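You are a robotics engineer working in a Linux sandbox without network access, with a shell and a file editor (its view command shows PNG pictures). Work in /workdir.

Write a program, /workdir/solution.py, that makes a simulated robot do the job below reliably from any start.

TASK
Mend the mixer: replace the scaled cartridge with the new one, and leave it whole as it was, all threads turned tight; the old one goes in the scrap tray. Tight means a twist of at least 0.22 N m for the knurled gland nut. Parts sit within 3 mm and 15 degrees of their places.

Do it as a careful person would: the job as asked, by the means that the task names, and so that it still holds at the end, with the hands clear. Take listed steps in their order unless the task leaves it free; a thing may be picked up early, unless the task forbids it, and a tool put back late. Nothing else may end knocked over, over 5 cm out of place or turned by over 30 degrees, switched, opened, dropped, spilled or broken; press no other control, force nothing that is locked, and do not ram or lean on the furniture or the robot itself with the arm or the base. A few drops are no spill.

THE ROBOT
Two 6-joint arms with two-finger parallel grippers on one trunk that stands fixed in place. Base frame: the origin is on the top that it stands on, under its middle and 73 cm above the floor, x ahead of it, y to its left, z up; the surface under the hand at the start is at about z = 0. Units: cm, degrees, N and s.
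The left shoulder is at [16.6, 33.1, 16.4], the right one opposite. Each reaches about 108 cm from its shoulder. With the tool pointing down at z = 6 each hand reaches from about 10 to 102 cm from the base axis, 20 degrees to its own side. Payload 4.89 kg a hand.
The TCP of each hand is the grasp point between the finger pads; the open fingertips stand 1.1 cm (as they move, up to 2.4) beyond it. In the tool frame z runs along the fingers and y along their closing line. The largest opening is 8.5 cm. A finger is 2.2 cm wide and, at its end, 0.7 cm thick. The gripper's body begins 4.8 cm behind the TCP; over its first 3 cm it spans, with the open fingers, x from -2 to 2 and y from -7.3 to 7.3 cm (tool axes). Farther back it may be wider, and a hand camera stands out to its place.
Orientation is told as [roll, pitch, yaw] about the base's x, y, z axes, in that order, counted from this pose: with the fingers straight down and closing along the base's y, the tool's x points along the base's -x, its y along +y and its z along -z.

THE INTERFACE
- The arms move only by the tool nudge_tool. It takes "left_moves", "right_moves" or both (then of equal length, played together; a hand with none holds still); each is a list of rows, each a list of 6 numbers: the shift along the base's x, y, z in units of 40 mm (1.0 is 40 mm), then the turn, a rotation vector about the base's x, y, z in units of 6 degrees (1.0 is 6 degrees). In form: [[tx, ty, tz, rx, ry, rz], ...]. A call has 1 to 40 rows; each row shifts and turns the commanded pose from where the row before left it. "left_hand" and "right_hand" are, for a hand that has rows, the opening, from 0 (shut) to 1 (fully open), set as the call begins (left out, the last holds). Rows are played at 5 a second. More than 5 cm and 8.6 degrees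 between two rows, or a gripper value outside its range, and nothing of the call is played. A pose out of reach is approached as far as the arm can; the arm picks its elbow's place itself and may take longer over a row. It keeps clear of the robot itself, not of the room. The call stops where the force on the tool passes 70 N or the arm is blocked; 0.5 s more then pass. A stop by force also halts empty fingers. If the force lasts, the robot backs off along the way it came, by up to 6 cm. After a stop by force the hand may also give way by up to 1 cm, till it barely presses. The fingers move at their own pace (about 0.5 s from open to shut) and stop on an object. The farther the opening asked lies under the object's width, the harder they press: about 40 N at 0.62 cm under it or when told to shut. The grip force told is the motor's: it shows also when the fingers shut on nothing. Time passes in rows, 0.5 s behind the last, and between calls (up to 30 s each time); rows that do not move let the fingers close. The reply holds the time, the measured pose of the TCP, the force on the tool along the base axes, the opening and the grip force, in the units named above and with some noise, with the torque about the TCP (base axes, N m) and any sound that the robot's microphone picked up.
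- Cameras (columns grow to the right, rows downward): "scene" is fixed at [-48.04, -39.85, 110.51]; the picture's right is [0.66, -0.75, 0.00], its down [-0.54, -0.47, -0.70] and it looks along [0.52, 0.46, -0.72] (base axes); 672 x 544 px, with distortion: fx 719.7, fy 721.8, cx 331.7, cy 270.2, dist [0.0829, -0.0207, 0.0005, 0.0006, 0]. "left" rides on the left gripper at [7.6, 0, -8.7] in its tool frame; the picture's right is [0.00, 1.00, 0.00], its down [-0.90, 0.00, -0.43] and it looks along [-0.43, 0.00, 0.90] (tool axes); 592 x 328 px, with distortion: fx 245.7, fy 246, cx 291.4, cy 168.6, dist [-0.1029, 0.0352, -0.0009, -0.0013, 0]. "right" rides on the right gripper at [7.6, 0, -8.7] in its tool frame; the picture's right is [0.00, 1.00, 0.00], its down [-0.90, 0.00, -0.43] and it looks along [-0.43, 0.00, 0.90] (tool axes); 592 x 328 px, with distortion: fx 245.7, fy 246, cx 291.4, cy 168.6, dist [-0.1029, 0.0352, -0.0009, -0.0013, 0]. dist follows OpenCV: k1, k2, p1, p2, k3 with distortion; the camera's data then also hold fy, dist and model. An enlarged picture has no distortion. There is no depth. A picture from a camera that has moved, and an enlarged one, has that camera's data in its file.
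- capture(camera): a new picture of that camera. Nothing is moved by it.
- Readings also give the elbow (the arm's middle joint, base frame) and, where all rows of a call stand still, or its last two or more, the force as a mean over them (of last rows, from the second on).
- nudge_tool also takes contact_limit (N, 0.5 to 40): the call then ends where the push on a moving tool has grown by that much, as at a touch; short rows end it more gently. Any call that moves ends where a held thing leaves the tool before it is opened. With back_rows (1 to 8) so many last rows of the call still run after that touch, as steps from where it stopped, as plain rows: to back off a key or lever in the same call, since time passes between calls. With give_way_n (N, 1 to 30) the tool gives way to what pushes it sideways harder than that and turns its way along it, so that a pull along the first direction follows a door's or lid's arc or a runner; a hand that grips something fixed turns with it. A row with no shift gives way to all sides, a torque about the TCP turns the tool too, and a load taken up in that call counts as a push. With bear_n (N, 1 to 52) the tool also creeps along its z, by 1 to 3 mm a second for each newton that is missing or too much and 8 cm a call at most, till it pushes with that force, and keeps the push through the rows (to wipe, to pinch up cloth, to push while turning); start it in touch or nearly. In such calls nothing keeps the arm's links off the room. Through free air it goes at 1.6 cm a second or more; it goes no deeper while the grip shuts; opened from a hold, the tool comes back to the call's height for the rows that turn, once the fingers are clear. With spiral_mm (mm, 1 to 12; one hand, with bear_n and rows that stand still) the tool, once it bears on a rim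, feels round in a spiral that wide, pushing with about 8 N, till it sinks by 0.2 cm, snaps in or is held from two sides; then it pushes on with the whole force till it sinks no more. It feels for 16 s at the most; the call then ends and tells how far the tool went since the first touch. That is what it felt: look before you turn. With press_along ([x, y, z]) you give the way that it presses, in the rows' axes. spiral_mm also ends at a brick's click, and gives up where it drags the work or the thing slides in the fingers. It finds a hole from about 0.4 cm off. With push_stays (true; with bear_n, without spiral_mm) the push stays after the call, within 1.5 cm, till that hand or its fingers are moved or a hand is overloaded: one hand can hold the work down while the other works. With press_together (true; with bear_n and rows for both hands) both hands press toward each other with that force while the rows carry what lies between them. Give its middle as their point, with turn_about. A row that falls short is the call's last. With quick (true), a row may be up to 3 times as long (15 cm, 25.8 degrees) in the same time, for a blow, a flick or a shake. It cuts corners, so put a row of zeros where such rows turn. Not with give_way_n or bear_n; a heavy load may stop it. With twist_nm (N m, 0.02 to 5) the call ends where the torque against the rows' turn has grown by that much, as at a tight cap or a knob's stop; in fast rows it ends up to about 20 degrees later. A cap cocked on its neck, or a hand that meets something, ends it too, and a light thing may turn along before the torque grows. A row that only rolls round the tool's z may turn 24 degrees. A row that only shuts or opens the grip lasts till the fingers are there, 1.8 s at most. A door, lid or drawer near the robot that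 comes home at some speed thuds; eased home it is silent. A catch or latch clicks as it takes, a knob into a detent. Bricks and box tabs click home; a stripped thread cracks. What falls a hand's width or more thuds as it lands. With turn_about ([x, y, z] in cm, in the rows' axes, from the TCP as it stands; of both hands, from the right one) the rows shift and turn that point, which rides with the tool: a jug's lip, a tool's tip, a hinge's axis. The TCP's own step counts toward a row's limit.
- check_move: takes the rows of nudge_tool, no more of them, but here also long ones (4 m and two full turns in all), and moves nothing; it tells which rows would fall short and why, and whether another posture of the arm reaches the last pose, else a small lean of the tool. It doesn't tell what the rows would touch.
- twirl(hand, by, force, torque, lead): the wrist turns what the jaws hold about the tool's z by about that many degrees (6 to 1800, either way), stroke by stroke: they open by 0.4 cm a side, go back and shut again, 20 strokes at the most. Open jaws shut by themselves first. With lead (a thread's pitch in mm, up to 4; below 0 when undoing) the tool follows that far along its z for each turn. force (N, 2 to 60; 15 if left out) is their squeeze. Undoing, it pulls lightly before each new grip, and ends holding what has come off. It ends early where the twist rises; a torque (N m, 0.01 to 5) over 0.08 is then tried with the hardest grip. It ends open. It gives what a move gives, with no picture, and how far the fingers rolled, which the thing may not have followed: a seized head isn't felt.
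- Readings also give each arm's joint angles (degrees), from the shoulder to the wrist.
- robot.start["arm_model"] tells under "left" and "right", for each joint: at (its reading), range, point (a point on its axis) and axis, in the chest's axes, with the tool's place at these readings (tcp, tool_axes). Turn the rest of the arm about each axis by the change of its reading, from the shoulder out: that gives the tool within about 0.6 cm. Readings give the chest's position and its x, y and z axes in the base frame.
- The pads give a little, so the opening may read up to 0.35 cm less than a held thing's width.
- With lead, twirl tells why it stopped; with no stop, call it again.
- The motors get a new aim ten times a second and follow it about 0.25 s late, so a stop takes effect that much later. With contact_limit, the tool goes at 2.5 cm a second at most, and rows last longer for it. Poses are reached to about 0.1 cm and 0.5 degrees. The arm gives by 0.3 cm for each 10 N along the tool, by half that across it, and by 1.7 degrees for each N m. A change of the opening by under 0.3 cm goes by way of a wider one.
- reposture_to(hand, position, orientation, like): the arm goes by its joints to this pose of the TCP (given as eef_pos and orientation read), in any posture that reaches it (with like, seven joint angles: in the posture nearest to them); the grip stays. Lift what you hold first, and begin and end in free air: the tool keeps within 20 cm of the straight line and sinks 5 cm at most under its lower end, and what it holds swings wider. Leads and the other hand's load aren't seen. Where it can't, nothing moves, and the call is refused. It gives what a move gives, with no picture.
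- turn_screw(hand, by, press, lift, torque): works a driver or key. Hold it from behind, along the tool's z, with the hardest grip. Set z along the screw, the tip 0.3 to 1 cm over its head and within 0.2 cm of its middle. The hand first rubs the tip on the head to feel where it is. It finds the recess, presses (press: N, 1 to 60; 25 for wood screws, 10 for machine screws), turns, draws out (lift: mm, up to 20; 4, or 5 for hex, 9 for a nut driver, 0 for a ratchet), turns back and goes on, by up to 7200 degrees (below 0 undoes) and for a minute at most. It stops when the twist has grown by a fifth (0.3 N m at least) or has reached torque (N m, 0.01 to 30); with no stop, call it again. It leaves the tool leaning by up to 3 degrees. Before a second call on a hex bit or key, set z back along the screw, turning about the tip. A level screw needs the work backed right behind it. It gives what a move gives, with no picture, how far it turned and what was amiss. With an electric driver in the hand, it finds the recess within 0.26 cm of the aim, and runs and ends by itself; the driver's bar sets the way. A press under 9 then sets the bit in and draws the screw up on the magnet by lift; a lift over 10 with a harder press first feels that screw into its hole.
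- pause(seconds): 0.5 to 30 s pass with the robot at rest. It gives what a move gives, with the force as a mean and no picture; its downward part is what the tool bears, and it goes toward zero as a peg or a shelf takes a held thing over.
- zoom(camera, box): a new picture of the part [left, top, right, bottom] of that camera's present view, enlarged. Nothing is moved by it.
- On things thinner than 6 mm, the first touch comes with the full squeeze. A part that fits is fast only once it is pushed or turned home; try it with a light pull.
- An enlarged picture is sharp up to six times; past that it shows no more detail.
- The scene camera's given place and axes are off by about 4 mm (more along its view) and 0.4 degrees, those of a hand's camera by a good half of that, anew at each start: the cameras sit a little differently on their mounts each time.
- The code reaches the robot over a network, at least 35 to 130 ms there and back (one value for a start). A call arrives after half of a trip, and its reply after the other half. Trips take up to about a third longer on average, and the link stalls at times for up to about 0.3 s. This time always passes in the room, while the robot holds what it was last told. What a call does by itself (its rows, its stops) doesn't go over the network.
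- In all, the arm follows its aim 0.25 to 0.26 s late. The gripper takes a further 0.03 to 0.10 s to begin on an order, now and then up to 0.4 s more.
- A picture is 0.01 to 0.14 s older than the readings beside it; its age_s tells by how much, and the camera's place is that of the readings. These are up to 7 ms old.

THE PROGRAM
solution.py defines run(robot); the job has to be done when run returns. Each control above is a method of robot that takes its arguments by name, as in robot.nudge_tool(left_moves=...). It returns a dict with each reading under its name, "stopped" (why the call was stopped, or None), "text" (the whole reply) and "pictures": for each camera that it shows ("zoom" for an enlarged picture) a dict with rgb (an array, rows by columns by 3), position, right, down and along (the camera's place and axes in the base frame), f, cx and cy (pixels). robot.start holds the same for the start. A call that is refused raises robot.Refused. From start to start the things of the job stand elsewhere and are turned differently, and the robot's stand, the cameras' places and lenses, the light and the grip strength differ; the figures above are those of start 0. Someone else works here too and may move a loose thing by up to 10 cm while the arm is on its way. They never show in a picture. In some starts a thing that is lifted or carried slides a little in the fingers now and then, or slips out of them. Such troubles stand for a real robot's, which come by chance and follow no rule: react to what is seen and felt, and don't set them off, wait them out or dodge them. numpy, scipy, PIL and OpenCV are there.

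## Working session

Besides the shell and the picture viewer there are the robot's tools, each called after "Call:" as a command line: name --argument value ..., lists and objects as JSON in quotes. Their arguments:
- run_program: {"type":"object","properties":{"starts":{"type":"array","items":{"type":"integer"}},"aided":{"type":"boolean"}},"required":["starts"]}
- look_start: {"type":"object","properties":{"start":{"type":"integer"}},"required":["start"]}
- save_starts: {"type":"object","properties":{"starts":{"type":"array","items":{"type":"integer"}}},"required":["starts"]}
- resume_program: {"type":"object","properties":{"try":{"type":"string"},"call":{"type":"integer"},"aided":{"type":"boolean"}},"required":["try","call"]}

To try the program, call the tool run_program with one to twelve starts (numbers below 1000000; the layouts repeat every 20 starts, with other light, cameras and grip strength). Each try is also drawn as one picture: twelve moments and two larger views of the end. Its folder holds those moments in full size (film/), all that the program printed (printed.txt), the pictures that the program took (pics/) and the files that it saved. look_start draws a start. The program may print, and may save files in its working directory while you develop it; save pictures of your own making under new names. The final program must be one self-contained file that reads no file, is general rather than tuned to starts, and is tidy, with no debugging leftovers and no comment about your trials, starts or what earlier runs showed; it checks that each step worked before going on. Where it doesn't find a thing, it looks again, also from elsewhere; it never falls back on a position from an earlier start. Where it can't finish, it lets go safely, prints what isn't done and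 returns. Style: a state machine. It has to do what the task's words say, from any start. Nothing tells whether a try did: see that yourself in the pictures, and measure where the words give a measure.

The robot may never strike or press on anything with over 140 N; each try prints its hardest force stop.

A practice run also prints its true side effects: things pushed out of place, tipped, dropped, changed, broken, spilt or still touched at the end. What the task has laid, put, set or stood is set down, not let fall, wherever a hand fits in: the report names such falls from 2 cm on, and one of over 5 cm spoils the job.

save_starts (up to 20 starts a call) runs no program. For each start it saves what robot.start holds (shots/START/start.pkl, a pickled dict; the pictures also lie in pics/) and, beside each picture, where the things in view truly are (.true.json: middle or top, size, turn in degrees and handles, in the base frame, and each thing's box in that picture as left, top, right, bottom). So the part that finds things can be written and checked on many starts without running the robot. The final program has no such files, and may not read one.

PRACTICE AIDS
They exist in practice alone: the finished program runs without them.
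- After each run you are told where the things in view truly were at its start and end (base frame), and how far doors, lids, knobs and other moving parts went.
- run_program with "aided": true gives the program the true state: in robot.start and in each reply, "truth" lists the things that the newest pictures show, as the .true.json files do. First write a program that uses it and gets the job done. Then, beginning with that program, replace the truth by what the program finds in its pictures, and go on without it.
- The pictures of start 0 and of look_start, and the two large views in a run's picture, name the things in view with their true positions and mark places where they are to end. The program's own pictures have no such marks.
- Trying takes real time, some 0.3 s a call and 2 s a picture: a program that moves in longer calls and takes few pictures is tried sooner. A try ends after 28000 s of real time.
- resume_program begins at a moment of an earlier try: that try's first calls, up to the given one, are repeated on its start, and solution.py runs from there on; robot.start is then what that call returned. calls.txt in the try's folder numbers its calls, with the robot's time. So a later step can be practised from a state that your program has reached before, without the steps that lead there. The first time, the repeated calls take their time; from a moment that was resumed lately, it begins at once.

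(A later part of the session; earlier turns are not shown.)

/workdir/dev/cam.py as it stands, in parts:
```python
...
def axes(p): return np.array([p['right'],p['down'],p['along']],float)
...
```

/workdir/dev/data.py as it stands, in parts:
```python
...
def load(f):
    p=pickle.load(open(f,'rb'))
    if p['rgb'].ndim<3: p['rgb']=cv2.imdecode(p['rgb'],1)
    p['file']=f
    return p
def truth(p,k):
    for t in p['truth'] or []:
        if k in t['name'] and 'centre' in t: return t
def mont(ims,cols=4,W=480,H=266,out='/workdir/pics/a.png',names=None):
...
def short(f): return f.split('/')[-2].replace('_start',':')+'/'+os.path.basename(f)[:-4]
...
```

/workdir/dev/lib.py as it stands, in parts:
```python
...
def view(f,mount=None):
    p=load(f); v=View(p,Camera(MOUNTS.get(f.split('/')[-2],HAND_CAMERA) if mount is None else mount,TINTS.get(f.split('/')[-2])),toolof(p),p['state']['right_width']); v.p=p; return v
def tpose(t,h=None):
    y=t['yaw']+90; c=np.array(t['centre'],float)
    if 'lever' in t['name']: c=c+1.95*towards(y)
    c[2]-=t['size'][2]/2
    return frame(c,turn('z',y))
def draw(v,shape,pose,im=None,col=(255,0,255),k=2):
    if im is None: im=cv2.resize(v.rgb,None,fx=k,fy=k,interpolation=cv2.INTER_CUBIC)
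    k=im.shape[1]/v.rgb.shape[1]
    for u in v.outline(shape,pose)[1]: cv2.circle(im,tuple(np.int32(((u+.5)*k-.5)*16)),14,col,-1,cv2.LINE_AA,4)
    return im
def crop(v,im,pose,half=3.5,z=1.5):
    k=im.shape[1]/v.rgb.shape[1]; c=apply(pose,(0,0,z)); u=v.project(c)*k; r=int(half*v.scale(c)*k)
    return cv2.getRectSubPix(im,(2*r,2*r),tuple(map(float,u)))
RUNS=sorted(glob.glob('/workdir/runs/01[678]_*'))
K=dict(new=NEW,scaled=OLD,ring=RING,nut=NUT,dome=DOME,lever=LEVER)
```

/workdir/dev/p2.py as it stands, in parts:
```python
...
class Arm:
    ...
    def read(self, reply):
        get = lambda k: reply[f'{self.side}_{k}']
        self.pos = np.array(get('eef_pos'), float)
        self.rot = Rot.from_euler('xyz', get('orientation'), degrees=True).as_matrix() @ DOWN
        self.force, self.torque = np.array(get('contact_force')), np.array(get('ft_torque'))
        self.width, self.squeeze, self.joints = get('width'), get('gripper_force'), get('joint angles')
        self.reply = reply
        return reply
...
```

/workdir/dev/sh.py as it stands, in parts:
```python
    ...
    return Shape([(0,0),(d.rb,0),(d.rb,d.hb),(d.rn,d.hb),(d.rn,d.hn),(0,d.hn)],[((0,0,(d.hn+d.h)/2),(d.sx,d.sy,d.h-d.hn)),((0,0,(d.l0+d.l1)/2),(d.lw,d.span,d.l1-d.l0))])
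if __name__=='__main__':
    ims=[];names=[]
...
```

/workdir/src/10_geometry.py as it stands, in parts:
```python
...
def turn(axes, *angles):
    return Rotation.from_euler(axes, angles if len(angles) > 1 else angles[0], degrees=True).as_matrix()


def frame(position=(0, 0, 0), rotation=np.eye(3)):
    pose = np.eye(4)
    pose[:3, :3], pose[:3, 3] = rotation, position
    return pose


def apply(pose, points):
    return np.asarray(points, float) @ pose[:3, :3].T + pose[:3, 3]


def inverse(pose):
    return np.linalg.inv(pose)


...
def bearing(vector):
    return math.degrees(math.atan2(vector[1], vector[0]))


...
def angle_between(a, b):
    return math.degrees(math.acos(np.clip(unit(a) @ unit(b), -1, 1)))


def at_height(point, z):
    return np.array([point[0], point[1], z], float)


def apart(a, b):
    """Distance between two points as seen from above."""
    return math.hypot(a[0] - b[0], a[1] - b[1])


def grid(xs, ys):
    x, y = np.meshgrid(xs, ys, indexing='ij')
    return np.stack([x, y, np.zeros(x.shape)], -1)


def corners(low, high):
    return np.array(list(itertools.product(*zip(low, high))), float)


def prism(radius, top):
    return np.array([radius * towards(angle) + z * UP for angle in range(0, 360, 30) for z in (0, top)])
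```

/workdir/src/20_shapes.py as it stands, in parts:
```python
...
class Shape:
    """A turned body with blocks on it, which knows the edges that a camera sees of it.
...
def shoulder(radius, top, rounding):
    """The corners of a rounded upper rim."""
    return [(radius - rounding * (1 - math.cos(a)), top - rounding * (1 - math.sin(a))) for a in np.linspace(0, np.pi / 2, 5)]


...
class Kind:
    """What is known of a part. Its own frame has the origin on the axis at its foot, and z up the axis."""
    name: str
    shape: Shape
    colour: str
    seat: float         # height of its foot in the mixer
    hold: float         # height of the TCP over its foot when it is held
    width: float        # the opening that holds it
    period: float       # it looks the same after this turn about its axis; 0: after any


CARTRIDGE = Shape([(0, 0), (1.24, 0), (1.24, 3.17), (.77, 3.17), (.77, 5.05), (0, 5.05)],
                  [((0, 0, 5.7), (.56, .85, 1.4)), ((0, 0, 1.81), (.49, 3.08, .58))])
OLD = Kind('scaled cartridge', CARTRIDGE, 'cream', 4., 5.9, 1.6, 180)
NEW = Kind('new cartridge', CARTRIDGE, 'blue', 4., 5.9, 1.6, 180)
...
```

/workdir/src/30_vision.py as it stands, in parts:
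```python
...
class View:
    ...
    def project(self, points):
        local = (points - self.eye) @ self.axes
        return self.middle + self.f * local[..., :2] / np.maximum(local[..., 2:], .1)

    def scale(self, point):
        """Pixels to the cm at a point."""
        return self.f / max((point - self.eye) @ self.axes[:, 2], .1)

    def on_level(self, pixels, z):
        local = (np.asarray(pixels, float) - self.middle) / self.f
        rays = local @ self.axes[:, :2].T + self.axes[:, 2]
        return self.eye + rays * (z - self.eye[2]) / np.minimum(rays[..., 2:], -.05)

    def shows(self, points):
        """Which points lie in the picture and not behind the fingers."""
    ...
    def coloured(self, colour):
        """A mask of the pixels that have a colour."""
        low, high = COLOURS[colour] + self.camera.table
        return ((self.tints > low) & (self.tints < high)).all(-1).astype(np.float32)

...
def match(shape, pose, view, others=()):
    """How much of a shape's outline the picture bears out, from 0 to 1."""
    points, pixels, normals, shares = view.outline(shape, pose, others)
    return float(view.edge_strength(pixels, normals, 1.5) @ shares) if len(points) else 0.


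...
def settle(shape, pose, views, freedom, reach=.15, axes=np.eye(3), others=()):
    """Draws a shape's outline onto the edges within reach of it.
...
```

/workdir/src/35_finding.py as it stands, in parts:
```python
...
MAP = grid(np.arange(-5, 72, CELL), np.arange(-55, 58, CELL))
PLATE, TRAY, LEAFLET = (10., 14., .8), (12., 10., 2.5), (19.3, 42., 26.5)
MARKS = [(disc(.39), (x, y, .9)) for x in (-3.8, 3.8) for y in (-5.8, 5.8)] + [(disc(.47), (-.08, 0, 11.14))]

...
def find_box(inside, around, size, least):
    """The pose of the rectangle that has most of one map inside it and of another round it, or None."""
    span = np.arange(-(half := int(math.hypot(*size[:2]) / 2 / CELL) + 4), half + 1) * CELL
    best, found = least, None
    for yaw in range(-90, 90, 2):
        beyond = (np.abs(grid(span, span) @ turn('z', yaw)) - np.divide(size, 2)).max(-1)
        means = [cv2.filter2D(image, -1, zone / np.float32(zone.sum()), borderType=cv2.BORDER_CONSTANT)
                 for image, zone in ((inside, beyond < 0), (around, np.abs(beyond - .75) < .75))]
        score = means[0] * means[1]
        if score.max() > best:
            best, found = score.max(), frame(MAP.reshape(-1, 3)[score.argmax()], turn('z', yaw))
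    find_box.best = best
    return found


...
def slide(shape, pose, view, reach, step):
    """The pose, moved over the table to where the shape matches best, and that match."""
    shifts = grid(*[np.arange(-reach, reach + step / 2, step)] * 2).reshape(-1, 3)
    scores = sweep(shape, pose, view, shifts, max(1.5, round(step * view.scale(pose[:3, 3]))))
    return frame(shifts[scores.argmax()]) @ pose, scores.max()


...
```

View /workdir/pics/a.png

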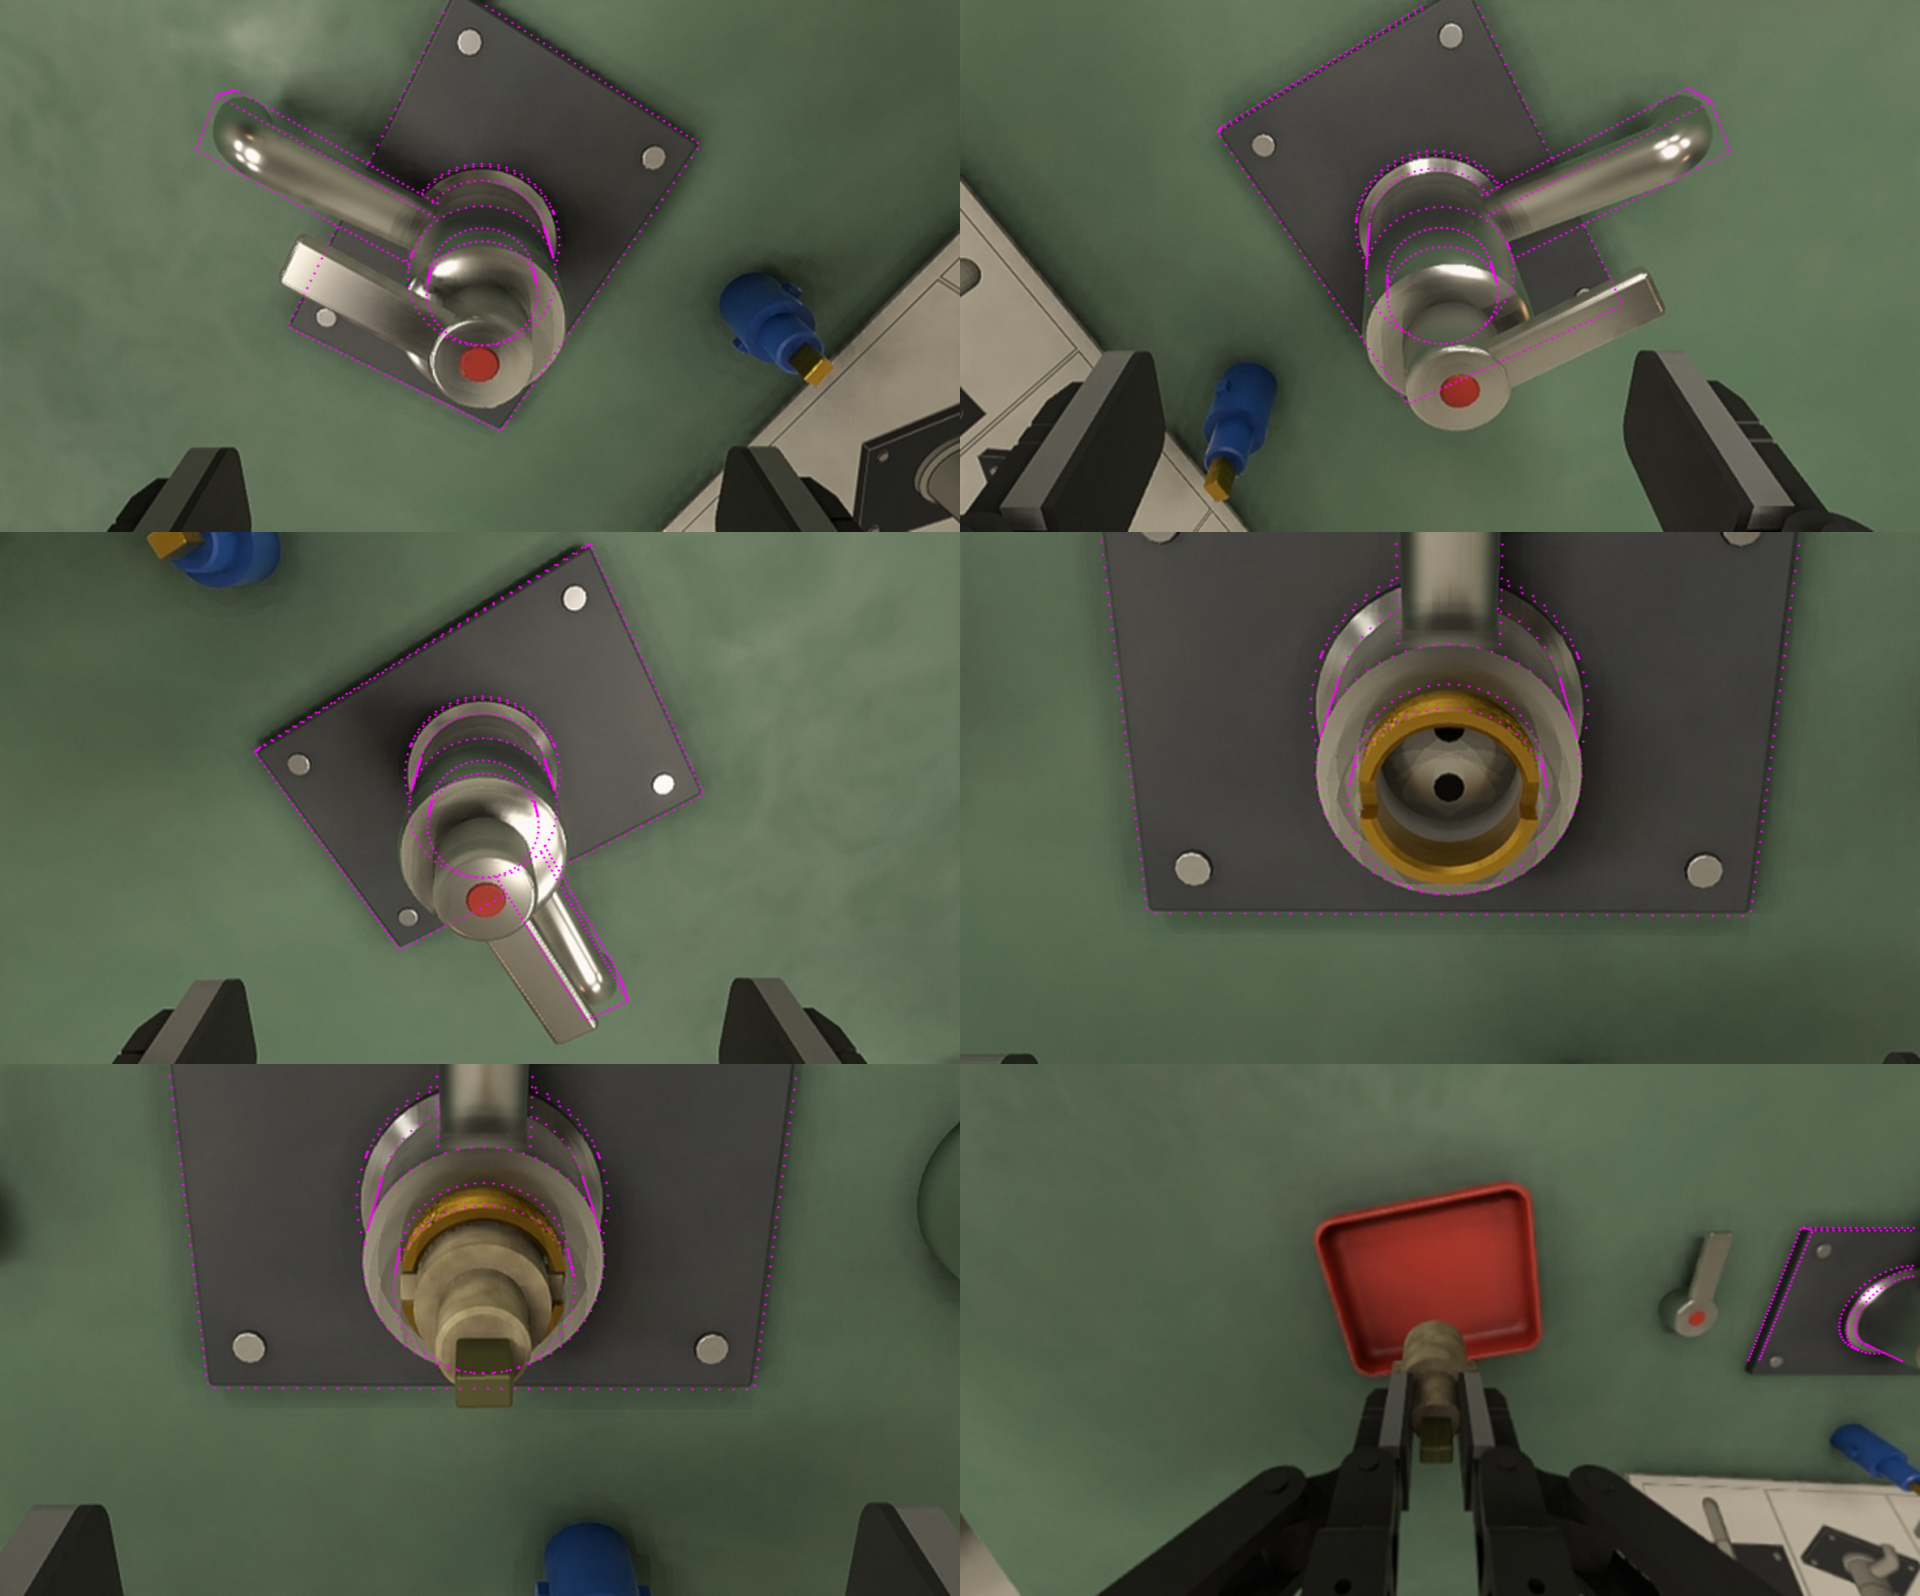

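```bash
cd /workdir && python3 - <<'E'
s=open('src/20_shapes.py').read()
s=s.replace('''    period: float       # it looks the same after this turn about its axis; 0: after any
''','''    period: int         # it looks the same after this turn about its axis; 0: after any
    rests: tuple        # the other ways in which it can lie on a level, as tilt and turn about its axis
''')
s=s[:s.index("OLD = Kind")]+'''OLD = Kind('scaled cartridge', CARTRIDGE, 'cream', 4., 5.9, 1.6, 180, ((90, 0), (90, 45), (90, -45)))
NEW = Kind('new cartridge', CARTRIDGE, 'blue', 4., 5.9, 1.6, 180, OLD.rests)
RING = Kind('pressure ring', Shape([(.85, 0), (1.48, 0), (1.48, .76), (.85, .76)]), 'pale', 7.2, 2.45, 2.9, 0, ())
NUT = Kind('gland nut', Shape([(1.7, 0), (2.03, 0), (2.03, 2.85), (1.89, 2.99), (.89, 2.99), (.89, 2.72), (1.7, 2.72)]),
           'brass', 5.4, 3.05, 4.05, 0, ((90, 0), (180, 0)))
DOME = Kind('dome', Shape([(2.13, 0), (2.39, 0), *shoulder(2.39, 3.9, .56), (.94, 3.9), (.94, 3.6), (1.7, 3.6), (2.13, 3.1)]),
            'pale', 5., 3.5, 4.7, 0, NUT.rests)
LEVER = Kind('lever', Shape([(0, 0), (1.29, 0), *shoulder(1.29, 2.11, .17), (0, 2.11)], [((-3.1, 0, 1.65), (4.1, 1.4, .4))], [(.47, 2.14)]),
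             'pale', 9., 2.55, 2.6, 360, ((90, 97), (90, -97), (180, 0)))


'''
open('src/20_shapes.py','w').write(s)
E
cat > src/33_room.py <<'E'
# ---------------------------------------------------------------- the room

PLATE, TRAY, LEAFLET = (10., 14., .8), (12., 10., 2.5), (19.3, 42., 26.5)
TRAY_FLOOR = .4


class Solid:
    """The convex hull of something that stands on the table."""
    WAYS = np.array([turn('ZY', around, -up)[:, 0] for around in range(0, 360, 15) for up in (0, 20, 45, 70, 90)])

    def __init__(self, pose, points):
        self.points = apply(pose, points)
        self.ways = self.WAYS @ turn('z', bearing(pose[:3, 0])).T
        self.extent = (self.points @ self.ways.T).max(0)

    def distance(self, points):
        return (points @ self.ways.T - self.extent).max(-1)


def block(size):
    return corners((-size[0] / 2, -size[1] / 2, 0), (size[0] / 2, size[1] / 2, size[2]))


def beyond(pose, size, points):
    """How far points lie outside a rectangle on the table; below 0 inside it."""
    return (np.abs(apply(inverse(pose), points)) - np.divide(size, 2))[..., :2].max(-1)


class Room:
    """Where things were last seen, and where the table is bare."""

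    def __init__(self, bare, mixer, tray, leaflet):
        self.bare, self.mixer, self.tray, self.leaflet = bare, mixer, tray, leaflet
        self.parts = {}

    def seat(self, kind):
        return self.mixer @ frame(kind.seat * UP)

    def on_mixer(self, pose):
        return apart(pose[:3, 3], self.mixer[:3, 3]) < 1.5 and pose[2, 3] > 3

    def in_tray(self, point):
        return beyond(self.tray, TRAY, point) < -.3

    def level(self, point):
        """The height at which something rests there."""
        return PLATE[2] if beyond(self.mixer, PLATE, point) < 0 else TRAY_FLOOR if self.in_tray(point) else 0.

    def tall_things(self, but=None):
        tent = block(LEAFLET)
        tent[tent[:, 2] > 0, 0] = 0
        fixed = [Solid(self.leaflet, tent), Solid(self.mixer, np.r_[prism(2.5, 5), prism(1.7, 6.4)]),
                 Solid(self.mixer, corners((-9.6, -.9, 2.5), (0, .9, 4.5))), Solid(frame(), prism(4.5, 60))]
        return fixed + [Solid(pose, kind.shape.points) for kind, pose in self.parts.items() if kind is not but]

    def things(self, but=None):
        walls = [Solid(self.tray, corners(low, high) * flip) for flip in ((1, 1, 1), (-1, -1, 1))
                 for low, high in (((5.6, -5, 0), (6, 5, TRAY[2])), ((-6, 4.6, 0), (6, 5, TRAY[2])))]
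        return self.tall_things(but) + walls + [Solid(self.mixer, block(PLATE))]


E
python3 - <<'E'
s=open('/workdir/src/35_finding.py').read()
s=s.replace("PLATE, TRAY, LEAFLET = (10., 14., .8), (12., 10., 2.5), (19.3, 42., 26.5)\n","")
s=s.replace("beyond = (np.abs(grid(span, span) @ turn('z', yaw)) - np.divide(size, 2)).max(-1)","gap = beyond(frame(rotation=turn('z', yaw)), size, grid(span, span))").replace("((inside, beyond < 0), (around, np.abs(beyond - .75) < .75))","((inside, gap < 0), (around, np.abs(gap - .75) < .75))")
s+='''

def middle(kind, pose):
    return apply(pose, kind.shape.high[2] / 2 * UP)


def put_down(kind, rotation, point, level):
    """The pose of a part that is turned so and rests on a level, with its middle over a point."""
    lowest = (kind.shape.points @ rotation[2]).min()
    return frame(at_height(point - middle(kind, frame(rotation=rotation)), level - lowest), rotation)


def resting_turns(kind):
    for tilt, roll in ((0, 0), *kind.rests):
        for yaw in range(0, 360 if tilt % 180 else max(kind.period, 1), 15):
            yield turn('ZYZ', yaw, tilt, roll)


def patches(kind, view, room):
    """Where the table holds patches of a part's colour and size that nothing else accounts for."""
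    mask = np.uint8(view.coloured(kind.colour))
    for solid in room.tall_things(but=kind):
        pixels = view.project(solid.points[(solid.points - view.eye) @ view.axes[:, 2] > 1])
        if len(pixels):
            cv2.fillConvexPoly(mask, cv2.convexHull(np.int32(pixels)), 0)
    gap = 2 * int(.15 * view.f / view.eye[2]) + 1
    _, _, stats, centres = cv2.connectedComponentsWithStats(cv2.morphologyEx(mask, cv2.MORPH_OPEN, np.ones((gap, gap))))
    for area, point in zip(stats[1:, cv2.CC_STAT_AREA], view.on_level(centres[1:], 1.5)):
        inside = (point[:2] > MAP[0, 0, :2]).all() and (point[:2] < MAP[-1, -1, :2]).all()
        if inside and 1 < area / view.scale(point) ** 2 < 40 and view.shows(point):
            yield point


def refit(kind, pose, view, room, reach):
    """Looks for a part that rests about so within some reach. Gives its pose and the match."""
    pose, _ = slide(kind.shape, pose, view, reach, reach / 12)
    lying = abs(pose[2, 2]) < .9
    pose = settle(kind.shape, pose, [view], (.4, .4, 0, 0, 0, 10 if kind.period or lying else 0), .2)
    return pose, match(kind.shape, pose, view)


def find_part(kind, view, room):
    """The best resting pose for a part anywhere in a picture, and its match."""
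    found = [(None, 0.)]
    for point in patches(kind, view, room):
        rough = [slide(kind.shape, put_down(kind, rotation, point, room.level(point)), view, 2.4, .2)
                 for rotation in resting_turns(kind)]
        rough.sort(key=lambda entry: -entry[1])
        found += [refit(kind, pose, view, room, .6) for pose, _ in rough[:5]]
    return max(found, key=lambda entry: entry[1])
'''
open('/workdir/src/35_finding.py','w').write(s)
E
cat > dev/t_find.py <<'E'
from lib import *
import time
def rot_of(t):
    return turn('z',t['yaw']+90)
def room_of(r,f,k):
    T={}
    for g in sorted(glob.glob(r+'/*.pkl')):
        if g>f: break
        for t in pickle.load(open(g,'rb'))['truth'] or []:
            if 'centre' in t:
                for kk in list(K)+['tray','leaflet']:
                    if kk in t['name']: T[kk]=t
                if 'dome' in t['name'] and 'M' not in T: T['M']=t
    if 'M' not in T or 'leaflet' not in T: return None,T
    fl=lambda t,d: frame(at_height(t['centre'],0),turn('z',t['yaw']+d))
    room=Room(None,frame(at_height(T['M']['centre'],0)),fl(T['tray'],0) if 'tray' in T else frame((0,-100,0)),fl(T['leaflet'],90))
    room.parts={K[kk]:tpose(T[kk]) for kk in K if kk in T and kk!=k and T[kk]['tilt']<10}
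    return room,T
if __name__=='__main__':
  ims=[];names=[]
  for f in [f for a in sys.argv[1:] for f in sorted(glob.glob('/workdir/runs/'+a+'.pkl'))]:
    k=f[:-4].split('_')[-1]; k='new' if k=='survey' else k
    v=view(f)
    if v.p['camera']!='right': continue
    room,T=room_of(os.path.dirname(f),f,k)
    if room is None: continue
    t0=time.time(); n=len(list(patches(K[k],v,room))); p,m=find_part(K[k],v,room); t=truth(v.p,k)
    e=None
    if p is not None and t: e=apart(apply(p,(K[k].shape.low+K[k].shape.high)/2),t['centre']); tl=angle_between(p[:3,2],UP)
    bad=(t is None)!=(m<.5) or (e is not None and (e>.5 or abs(tl-t['tilt'])>30 and k!='ring'))
    if bad or os.environ.get('A'):
        print(short(f),n,round(m,2),None if t is None else (t['centre'],t['tilt']),None if e is None else (round(e,2),round(tl)),round(time.time()-t0,1),'BAD'*bad)
    if bad:
        im=v.rgb if p is None else draw(v,K[k].shape,p); 
        ims.append(crop(v,im,frame(t['centre']) if t and (p is None or e<4) else p,5,0) if (t or p is not None) else im); names.append(short(f))
  if ims: mont(ims,6,W=320,H=320,names=names)
E
cd dev && A=1 timeout 550 python3 t_find.py '018*/*dropped_*'
```

```text
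018:16/051_dropped_lever 2 0.76 ([30.7, 19.5, 1.1], 0) (0.1, 0) 2.9 
018:16/056_dropped_lever 1 0.82 ([30.7, 19.5, 1.1], 0) (0.18, 0) 1.7 
018:16/076_dropped_dome 2 0.88 ([22.1, 18.1, 1.9], 0) (0.03, 0) 1.3 
018:16/081_dropped_dome 1 0.82 ([22.1, 18.1, 1.9], 0) (0.03, 0) 0.7 
018:16/125_dropped_nut 2 0.81 ([25.6, -4.7, 2.1], 90) (0.09, 90) 1.5 
018:16/130_dropped_nut 1 0.79 ([25.6, -4.7, 2.1], 90) (0.02, 90) 0.8 
018:16/150_dropped_ring 1 0.9 ([30.0, -15.6, 0.4], 180) (0.03, 0) 0.2 
018:16/155_dropped_ring 1 0.9 ([30.0, -15.6, 0.4], 180) (0.08, 0) 0.2 
018:16/175_dropped_scaled 1 0.46 ([15.2, 14.2, 1.2], 105) (0.37, 90) 1.7 BAD
018:16/180_dropped_scaled 1 0.37 ([15.2, 14.2, 1.2], 105) (0.17, 90) 1.8 BAD
018:17/051_dropped_lever 1 0.79 ([43.5, 14.5, 1.1], 180) (0.01, 180) 1.6 
018:17/056_dropped_lever 3 0.77 ([43.5, 14.5, 1.1], 180) (0.04, 180) 4.8 
018:17/076_dropped_dome 2 0.88 ([32.9, 20.2, 1.9], 0) (0.05, 0) 1.5 
018:17/081_dropped_dome 2 0.85 ([32.9, 20.2, 1.9], 0) (0.08, 0) 1.5 
018:17/125_dropped_nut 1 0.87 ([44.9, 1.8, 1.5], 0) (0.05, 0) 0.7 
018:17/130_dropped_nut 1 0.87 ([44.9, 1.8, 1.5], 0) (0.07, 0) 0.7 
018:17/150_dropped_ring 3 0.9 ([40.8, 24.5, 0.4], 180) (0.07, 0) 0.3 
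018:17/155_dropped_ring 1 0.9 ([40.8, 24.5, 0.4], 180) (0.05, 0) 0.2 
018:17/175_dropped_scaled 1 0.72 ([23.7, 23.0, 3.2], 0) (0.03, 0) 1.6 
018:17/180_dropped_scaled 1 0.77 ([23.7, 23.0, 3.2], 0) (0.02, 0) 1.8 
018:17/203_dropped_new 1 0.75 ([19.7, 13.3, 3.2], 0) (0.03, 0) 1.9 
018:17/208_dropped_new 1 0.76 ([19.7, 13.3, 3.2], 0) (0.03, 0) 1.7 
018:18/068_dropped_dome 1 0.87 ([26.7, 26.7, 1.9], 0) (0.05, 0) 0.7 
018:18/073_dropped_dome 1 0.86 ([26.7, 26.7, 1.9], 0) (0.04, 0) 0.8 
018:18/117_dropped_nut 1 0.88 ([28.2, 4.7, 1.5], 0) (0.04, 0) 0.8 
018:18/122_dropped_nut 1 0.82 ([28.2, 4.7, 1.5], 0) (0.02, 0) 0.7 
018:18/142_dropped_ring 1 0.87 ([20.1, 2.0, 0.4], 0) (0.07, 0) 0.2 
018:18/147_dropped_ring 1 0.84 ([20.1, 2.0, 0.4], 0) (0.07, 0) 0.2 
018:18/167_dropped_scaled 1 0.68 ([18.1, 22.9, 1.3], 90) (0.0, 90) 1.6 
018:18/172_dropped_scaled 1 0.64 ([18.1, 22.9, 1.3], 90) (0.02, 90) 1.6 
018:18/195_dropped_new 1 0.43 ([23.0, 13.3, 1.5], 85) (0.08, 90) 1.6 BAD
018:18/200_dropped_new 1 0.58 ([23.0, 13.3, 1.5], 85) (0.07, 90) 1.6 
018:19/051_dropped_lever 1 0.73 ([31.2, 33.1, 1.1], 0) (0.06, 0) 1.4 
018:19/056_dropped_lever 1 0.73 ([31.2, 33.1, 1.1], 0) (0.01, 0) 1.4 
018:19/076_dropped_dome 1 0.82 ([32.0, 7.0, 1.9], 0) (0.02, 0) 0.7 
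018:19/081_dropped_dome 1 0.8 ([32.0, 7.0, 1.9], 0) (0.04, 0) 0.7 
018:19/125_dropped_nut 1 0.86 ([18.1, 20.0, 1.5], 0) (0.05, 0) 0.7 
018:19/130_dropped_nut 1 0.85 ([18.1, 20.0, 1.5], 0) (0.03, 0) 0.7 
018:19/150_dropped_ring 1 0.87 ([30.6, 23.8, 1.2], 0) (0.05, 0) 0.2 
018:19/155_dropped_ring 1 0.81 ([30.6, 23.8, 1.2], 0) (0.01, 0) 0.2 
018:21/068_dropped_dome 2 0.8 ([23.9, 16.4, 2.7], 0) (0.08, 0) 1.3 
018:21/073_dropped_dome 1 0.68 ([23.9, 16.4, 2.7], 0) (0.3, 0) 0.7 
018:21/134_dropped_ring 3 0.87 ([31.1, 14.0, 0.4], 0) (0.02, 0) 0.3 
018:21/139_dropped_ring 3 0.82 ([31.1, 14.0, 0.4], 0) (0.05, 0) 0.3 
018:21/159_dropped_scaled 1 0.68 ([19.5, 19.7, 3.2], 0) (0.03, 0) 1.5 
018:21/164_dropped_scaled 1 0.76 ([19.5, 19.7, 3.2], 0) (0.04, 0) 1.5 
018:21/187_dropped_new 1 0.74 ([30.2, 0.4, 3.2], 0) (0.06, 0) 1.5 
018:21/192_dropped_new 1 0.71 ([30.2, 0.4, 3.2], 0) (0.09, 0) 1.8 
018:23/051_dropped_lever 1 0.78 ([30.0, 29.9, 1.1], 0) (0.02, 0) 1.2 
018:23/056_dropped_lever 1 0.65 ([30.0, 29.9, 1.1], 0) (0.07, 0) 1.4 
018:23/076_dropped_dome 1 0.84 ([43.1, -9.2, 1.9], 0) (0.02, 0) 0.7 
018:23/081_dropped_dome 1 0.86 ([43.1, -9.2, 1.9], 0) (0.06, 0) 0.7 
018:23/125_dropped_nut 1 0.87 ([38.6, 5.2, 1.5], 0) (0.03, 0) 0.7 
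018:23/130_dropped_nut 1 0.84 ([38.6, 5.2, 1.5], 0) (0.05, 0) 0.5 
018:23/150_dropped_ring 1 0.86 ([22.0, 14.4, 0.4], 0) (0.02, 0) 0.1 
018:23/155_dropped_ring 1 0.86 ([22.0, 14.4, 0.4], 0) (0.02, 0) 0.2 
018:23/178_dropped_scaled 1 0.67 ([14.2, 1.6, 1.3], 90) (0.05, 90) 1.7 
018:23/183_dropped_scaled 1 0.62 ([14.2, 1.6, 1.3], 90) (0.02, 90) 1.4 
018:23/206_dropped_new 1 0.69 ([29.9, 0.1, 1.3], 90) (0.05, 90) 1.5 
018:23/211_dropped_new 1 0.74 ([29.9, 0.1, 1.3], 90) (0.04, 90) 1.4 
018:25/051_dropped_lever 1 0.74 ([27.4, 20.4, 1.1], 0) (0.01, 0) 1.5 
018:25/056_dropped_lever 1 0.69 ([27.4, 20.4, 1.1], 0) (0.09, 0) 1.6 
018:25/076_dropped_dome 2 0.81 ([36.0, 18.1, 1.9], 0) (0.05, 0) 1.5 
018:25/081_dropped_dome 1 0.8 ([36.0, 18.1, 1.9], 0) (0.05, 0) 0.6 
018:25/125_dropped_nut 1 0.84 ([30.9, -8.0, 1.5], 0) (0.04, 0) 0.7 
018:25/130_dropped_nut 1 0.88 ([30.9, -8.0, 1.5], 0) (0.03, 0) 0.6 
018:25/150_dropped_ring 1 0.86 ([44.4, -5.3, 0.4], 180) (0.04, 0) 0.2 
018:25/155_dropped_ring 2 0.85 ([44.4, -5.3, 0.4], 180) (0.07, 0) 0.2 
018:25/175_dropped_scaled 1 0.46 ([10.3, 2.7, 1.3], 90) (0.03, 90) 1.8 BAD
018:25/180_dropped_scaled 1 0.59 ([10.3, 2.7, 1.3], 90) (0.05, 90) 2.2 
018:25/203_dropped_new 1 0.7 ([23.1, -1.6, 1.3], 90) (0.01, 90) 1.8 
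018:25/208_dropped_new 1 0.72 ([23.1, -1.6, 1.3], 90) (0.01, 90) 2.0 
018:29/051_dropped_lever 1 0.82 ([36.7, 19.4, 1.1], 180) (0.07, 180) 1.7 
018:29/056_dropped_lever 2 0.74 ([36.7, 19.4, 1.1], 180) (0.01, 180) 3.8 
018:29/076_dropped_dome 2 0.77 ([28.9, -1.5, 2.7], 0) (0.04, 0) 1.7 
018:29/081_dropped_dome 2 0.73 ([28.9, -1.5, 2.7], 0) (0.06, 0) 1.4 
018:29/125_dropped_nut 1 0.82 ([27.6, 14.3, 1.5], 180) (0.02, 180) 0.7 
018:29/130_dropped_nut 1 0.83 ([27.6, 14.3, 1.5], 180) (0.07, 180) 0.7 
018:29/150_dropped_ring 2 0.84 ([24.4, -4.8, 0.4], 0) (0.02, 0) 0.2 
018:29/155_dropped_ring 1 0.82 ([24.4, -4.8, 0.4], 0) (0.03, 0) 0.2 
018:29/178_dropped_scaled 1 0.67 ([12.5, -10.0, 1.3], 90) (0.07, 90) 1.8 
018:29/183_dropped_scaled 1 0.44 ([12.5, -10.0, 1.3], 90) (0.04, 90) 1.8 BAD
018:29/207_dropped_new 1 0.55 ([23.5, -17.1, 1.3], 90) (0.03, 90) 1.8 
018:29/212_dropped_new 1 0.63 ([23.5, -17.1, 1.3], 90) (0.05, 90) 1.8 
018:30/051_dropped_lever 2 0.84 ([19.8, 3.6, 1.1], 180) (0.07, 180) 3.3 
018:30/056_dropped_lever 2 0.8 ([19.8, 3.6, 1.1], 180) (0.07, 180) 3.1 
018:30/076_dropped_dome 1 0.86 ([22.0, 28.1, 1.9], 0) (0.03, 0) 0.7 
018:30/081_dropped_dome 1 0.85 ([22.0, 28.1, 1.9], 0) (0.03, 0) 0.8 
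018:30/131_dropped_nut 2 0.79 ([25.7, 5.9, 2.1], 90) (0.08, 90) 1.4 
018:30/136_dropped_nut 1 0.76 ([25.7, 5.9, 2.1], 90) (0.05, 90) 0.7 
018:30/162_dropped_ring 1 0.9 ([31.8, -10.7, 0.4], 0) (0.07, 0) 0.2 
018:30/167_dropped_ring 1 0.89 ([31.8, -10.7, 0.4], 0) (0.07, 0) 0.2 
018:30/213_dropped_new 1 0.71 ([8.4, -8.6, 1.3], 90) (0.02, 90) 1.8 
018:30/218_dropped_new 1 0.72 ([8.4, -8.6, 1.3], 90) (0.04, 90) 2.1 
018:34/051_dropped_lever 1 0.74 ([26.0, 16.5, 1.9], 0) (0.05, 0) 1.7 
018:34/056_dropped_lever 2 0.68 ([26.0, 16.5, 1.9], 0) (0.05, 0) 3.2 
018:34/117_dropped_nut 1 0.83 ([29.1, 22.2, 1.5], 0) (0.04, 0) 0.7 
018:34/122_dropped_nut 1 0.85 ([29.1, 22.2, 1.5], 0) (0.02, 0) 0.9 
018:34/142_dropped_ring 1 0.86 ([20.2, 23.5, 0.4], 0) (0.06, 0) 0.3 
018:34/147_dropped_ring 1 0.85 ([20.2, 23.5, 0.4], 0) (0.04, 0) 0.2 
018:34/167_dropped_scaled 1 0.39 ([28.6, 21.3, 6.2], 0) (1.67, 0) 1.7 BAD
018:34/172_dropped_scaled 0 0.0 ([28.6, 21.3, 6.2], 0) None 0.1 BAD
018:34/195_dropped_new 1 0.45 ([31.9, -11.0, 1.2], 105) (0.4, 90) 1.8 BAD
018:34/200_dropped_new 1 0.37 ([31.9, -11.0, 1.2], 105) (0.23, 90) 1.9 BAD
```

```bash
cd /workdir && python3 - <<'E'
s=open('src/20_shapes.py').read()
s=s.replace("((90, 0), (90, 45), (90, -45))","((90, 0), (90, 45), (90, -45), (105, 0))")
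open('src/20_shapes.py','w').write(s)
s=open('src/35_finding.py').read()
s=s.replace('''    lying = abs(pose[2, 2]) < .9
    pose = settle(kind.shape, pose, [view], (.4, .4, 0, 0, 0, 10 if kind.period or lying else 0), .2)
''','''    turns = (8, 8, 10) if abs(pose[2, 2]) < .9 and kind.period else (0, 0, 10 if kind.period or abs(pose[2, 2]) < .9 else 0)
    pose = settle(kind.shape, pose, [view], (.4, .4, 0, *turns), .2)
''')
open('src/35_finding.py','w').write(s)
E
cd dev && (timeout 550 python3 t_find.py '018*/*dropped_scaled' '018*/*dropped_new' '018*/*dropwide_*' '018*/*survey' > /tmp/o1.txt; cat /tmp/o1.txt)
```

```text
018:23/183_dropped_scaled 1 0.44 ([14.2, 1.6, 1.3], 90) (0.12, 90) 2.1 BAD
018:25/175_dropped_scaled 1 0.37 ([10.3, 2.7, 1.3], 90) (0.54, 98) 1.9 BAD
018:29/183_dropped_scaled 1 0.45 ([12.5, -10.0, 1.3], 90) (0.1, 89) 2.2 BAD
018:34/167_dropped_scaled 1 0.39 ([28.6, 21.3, 6.2], 0) (1.67, 0) 2.1 BAD
018:34/172_dropped_scaled 0 0.0 ([28.6, 21.3, 6.2], 0) None 0.1 BAD
018:18/195_dropped_new 1 0.46 ([23.0, 13.3, 1.5], 85) (0.1, 84) 2.0 BAD
018:16/170_dropwide_scaled 1 0.47 ([15.2, 14.2, 1.2], 105) (0.09, 105) 1.9 BAD
018:17/198_dropwide_new 1 0.43 ([19.7, 13.3, 3.2], 0) (0.18, 0) 2.5 BAD
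018:18/046_dropwide_lever 0 0.0 ([12.2, 51.4, 1.1], 90) None 0.1 BAD
018:18/190_dropwide_new 1 0.46 ([23.0, 13.3, 1.5], 85) (0.09, 81) 2.2 BAD
018:19/046_dropwide_lever 1 0.65 ([31.2, 33.1, 1.1], 0) (0.05, 180) 1.8 BAD
018:21/154_dropwide_scaled 1 0.49 ([19.5, 19.7, 3.2], 0) (0.11, 0) 2.3 BAD
018:21/182_dropwide_new 1 0.44 ([30.2, 0.4, 3.2], 0) (0.05, 0) 2.4 BAD
018:23/046_dropwide_lever 2 0.74 ([30.0, 29.9, 1.1], 0) (0.12, 180) 3.4 BAD
018:23/172_dropwide_scaled 1 0.4 ([14.2, 1.6, 1.3], 90) (0.1, 93) 2.1 BAD
018:23/201_dropwide_new 1 0.47 ([29.9, 0.1, 1.3], 90) (0.03, 93) 2.4 BAD
018:29/172_dropwide_scaled 2 0.38 ([12.5, -10.0, 1.3], 90) (27.75, 0) 4.5 BAD
018:30/188_dropwide_scaled 1 0.45 ([30.1, 15.2, 1.4], 90) (0.15, 85) 2.1 BAD
018:34/046_dropwide_lever 2 0.66 ([26.0, 16.5, 1.9], 0) (0.09, 180) 3.1 BAD
018:34/162_dropwide_scaled 0 0.0 ([28.6, 21.3, 6.2], 0) None 0.0 BAD
018:34/190_dropwide_new 1 0.44 ([31.9, -11.0, 1.2], 105) (0.06, 107) 1.5 BAD
018:16/009_survey 1 0.42 ([31.0, 12.4, 3.2], 0) (0.21, 0) 1.9 BAD
018:16/011_survey 1 0.44 ([31.0, 12.4, 3.2], 0) (1.52, 107) 1.9 BAD
018:16/013_survey 1 0.39 ([31.0, 12.4, 3.2], 0) (0.07, 0) 1.8 BAD
018:16/015_survey 1 0.39 ([31.0, 12.4, 3.2], 0) (0.17, 0) 1.8 BAD
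018:16/017_survey 1 0.39 ([31.0, 12.4, 3.2], 0) (0.26, 0) 1.9 BAD
018:17/013_survey 1 0.4 ([19.7, 13.3, 3.2], 0) (0.15, 0) 1.9 BAD
018:17/015_survey 1 0.4 ([19.7, 13.3, 3.2], 0) (1.53, 0) 1.8 BAD
018:17/017_survey 1 0.38 ([19.7, 13.3, 3.2], 0) (0.04, 0) 1.9 BAD
018:18/013_survey 1 0.35 ([10.5, 0.4, 3.2], 0) (0.15, 0) 2.1 BAD
018:18/015_survey 1 0.52 ([10.5, 0.4, 3.2], 0) (1.84, 96) 2.0 BAD
018:18/017_survey 0 0.0 ([10.5, 0.4, 3.2], 0) None 0.0 BAD
018:19/013_survey 1 0.42 ([40.4, 5.2, 3.2], 0) (0.27, 0) 1.5 BAD
018:19/015_survey 1 0.42 ([40.4, 5.2, 3.2], 0) (0.17, 0) 1.7 BAD
018:19/017_survey 1 0.35 ([40.4, 5.2, 3.2], 0) (1.67, 0) 1.6 BAD
018:21/009_survey 1 0.37 ([30.3, 0.4, 3.2], 0) (0.06, 0) 1.9 BAD
018:21/011_survey 1 0.34 ([30.3, 0.4, 3.2], 0) (0.08, 0) 1.9 BAD
018:21/013_survey 1 0.4 ([30.3, 0.4, 3.2], 0) (1.84, 0) 1.6 BAD
018:21/015_survey 1 0.39 ([30.3, 0.4, 3.2], 0) (1.49, 118) 1.9 BAD
018:21/017_survey 1 0.42 ([30.3, 0.4, 3.2], 0) (0.03, 0) 1.9 BAD
018:23/013_survey 1 0.33 ([32.2, -2.4, 3.2], 0) (0.29, 0) 2.0 BAD
018:23/015_survey 1 0.41 ([32.2, -2.4, 3.2], 0) (0.01, 0) 2.1 BAD
018:23/017_survey 1 0.42 ([32.2, -2.4, 3.2], 0) (0.02, 0) 1.9 BAD
018:25/013_survey 1 0.32 ([22.0, -6.4, 3.2], 0) (0.13, 0) 1.6 BAD
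018:25/015_survey 1 0.41 ([22.0, -6.4, 3.2], 0) (1.6, 107) 1.3 BAD
018:25/017_survey 1 0.46 ([22.0, -6.4, 3.2], 0) (0.03, 0) 1.5 BAD
018:29/009_survey 1 0.41 ([24.0, -29.6, 3.2], 0) (0.18, 0) 1.3 BAD
018:29/011_survey 1 0.33 ([24.0, -29.6, 3.2], 0) (1.27, 0) 1.5 BAD
018:29/013_survey 1 0.46 ([24.0, -29.6, 3.2], 0) (1.29, 114) 1.9 BAD
018:29/015_survey 1 0.37 ([24.0, -29.6, 3.2], 0) (1.27, 106) 1.5 BAD
018:29/017_survey 0 0.0 ([24.0, -29.6, 3.2], 0) None 0.0 BAD
018:30/013_survey 1 0.38 ([9.9, 2.1, 3.2], 0) (0.13, 0) 1.3 BAD
018:30/015_survey 1 0.51 ([9.9, 2.1, 3.2], 0) (2.01, 90) 1.1 BAD
018:30/017_survey 0 0.0 ([9.9, 2.1, 3.2], 0) None 0.0 BAD
018:34/009_survey 1 0.37 ([30.2, -4.8, 3.2], 0) (0.08, 0) 1.4 BAD
018:34/011_survey 1 0.35 ([30.2, -4.8, 3.2], 0) (0.06, 0) 1.4 BAD
018:34/013_survey 1 0.35 ([30.2, -4.8, 3.2], 0) (0.55, 0) 1.2 BAD
018:34/015_survey 1 0.42 ([30.2, -4.8, 3.2], 0) (0.06, 0) 1.4 BAD
018:34/017_survey 1 0.39 ([30.2, -4.8, 3.2], 0) (0.07, 0) 1.3 BAD
```

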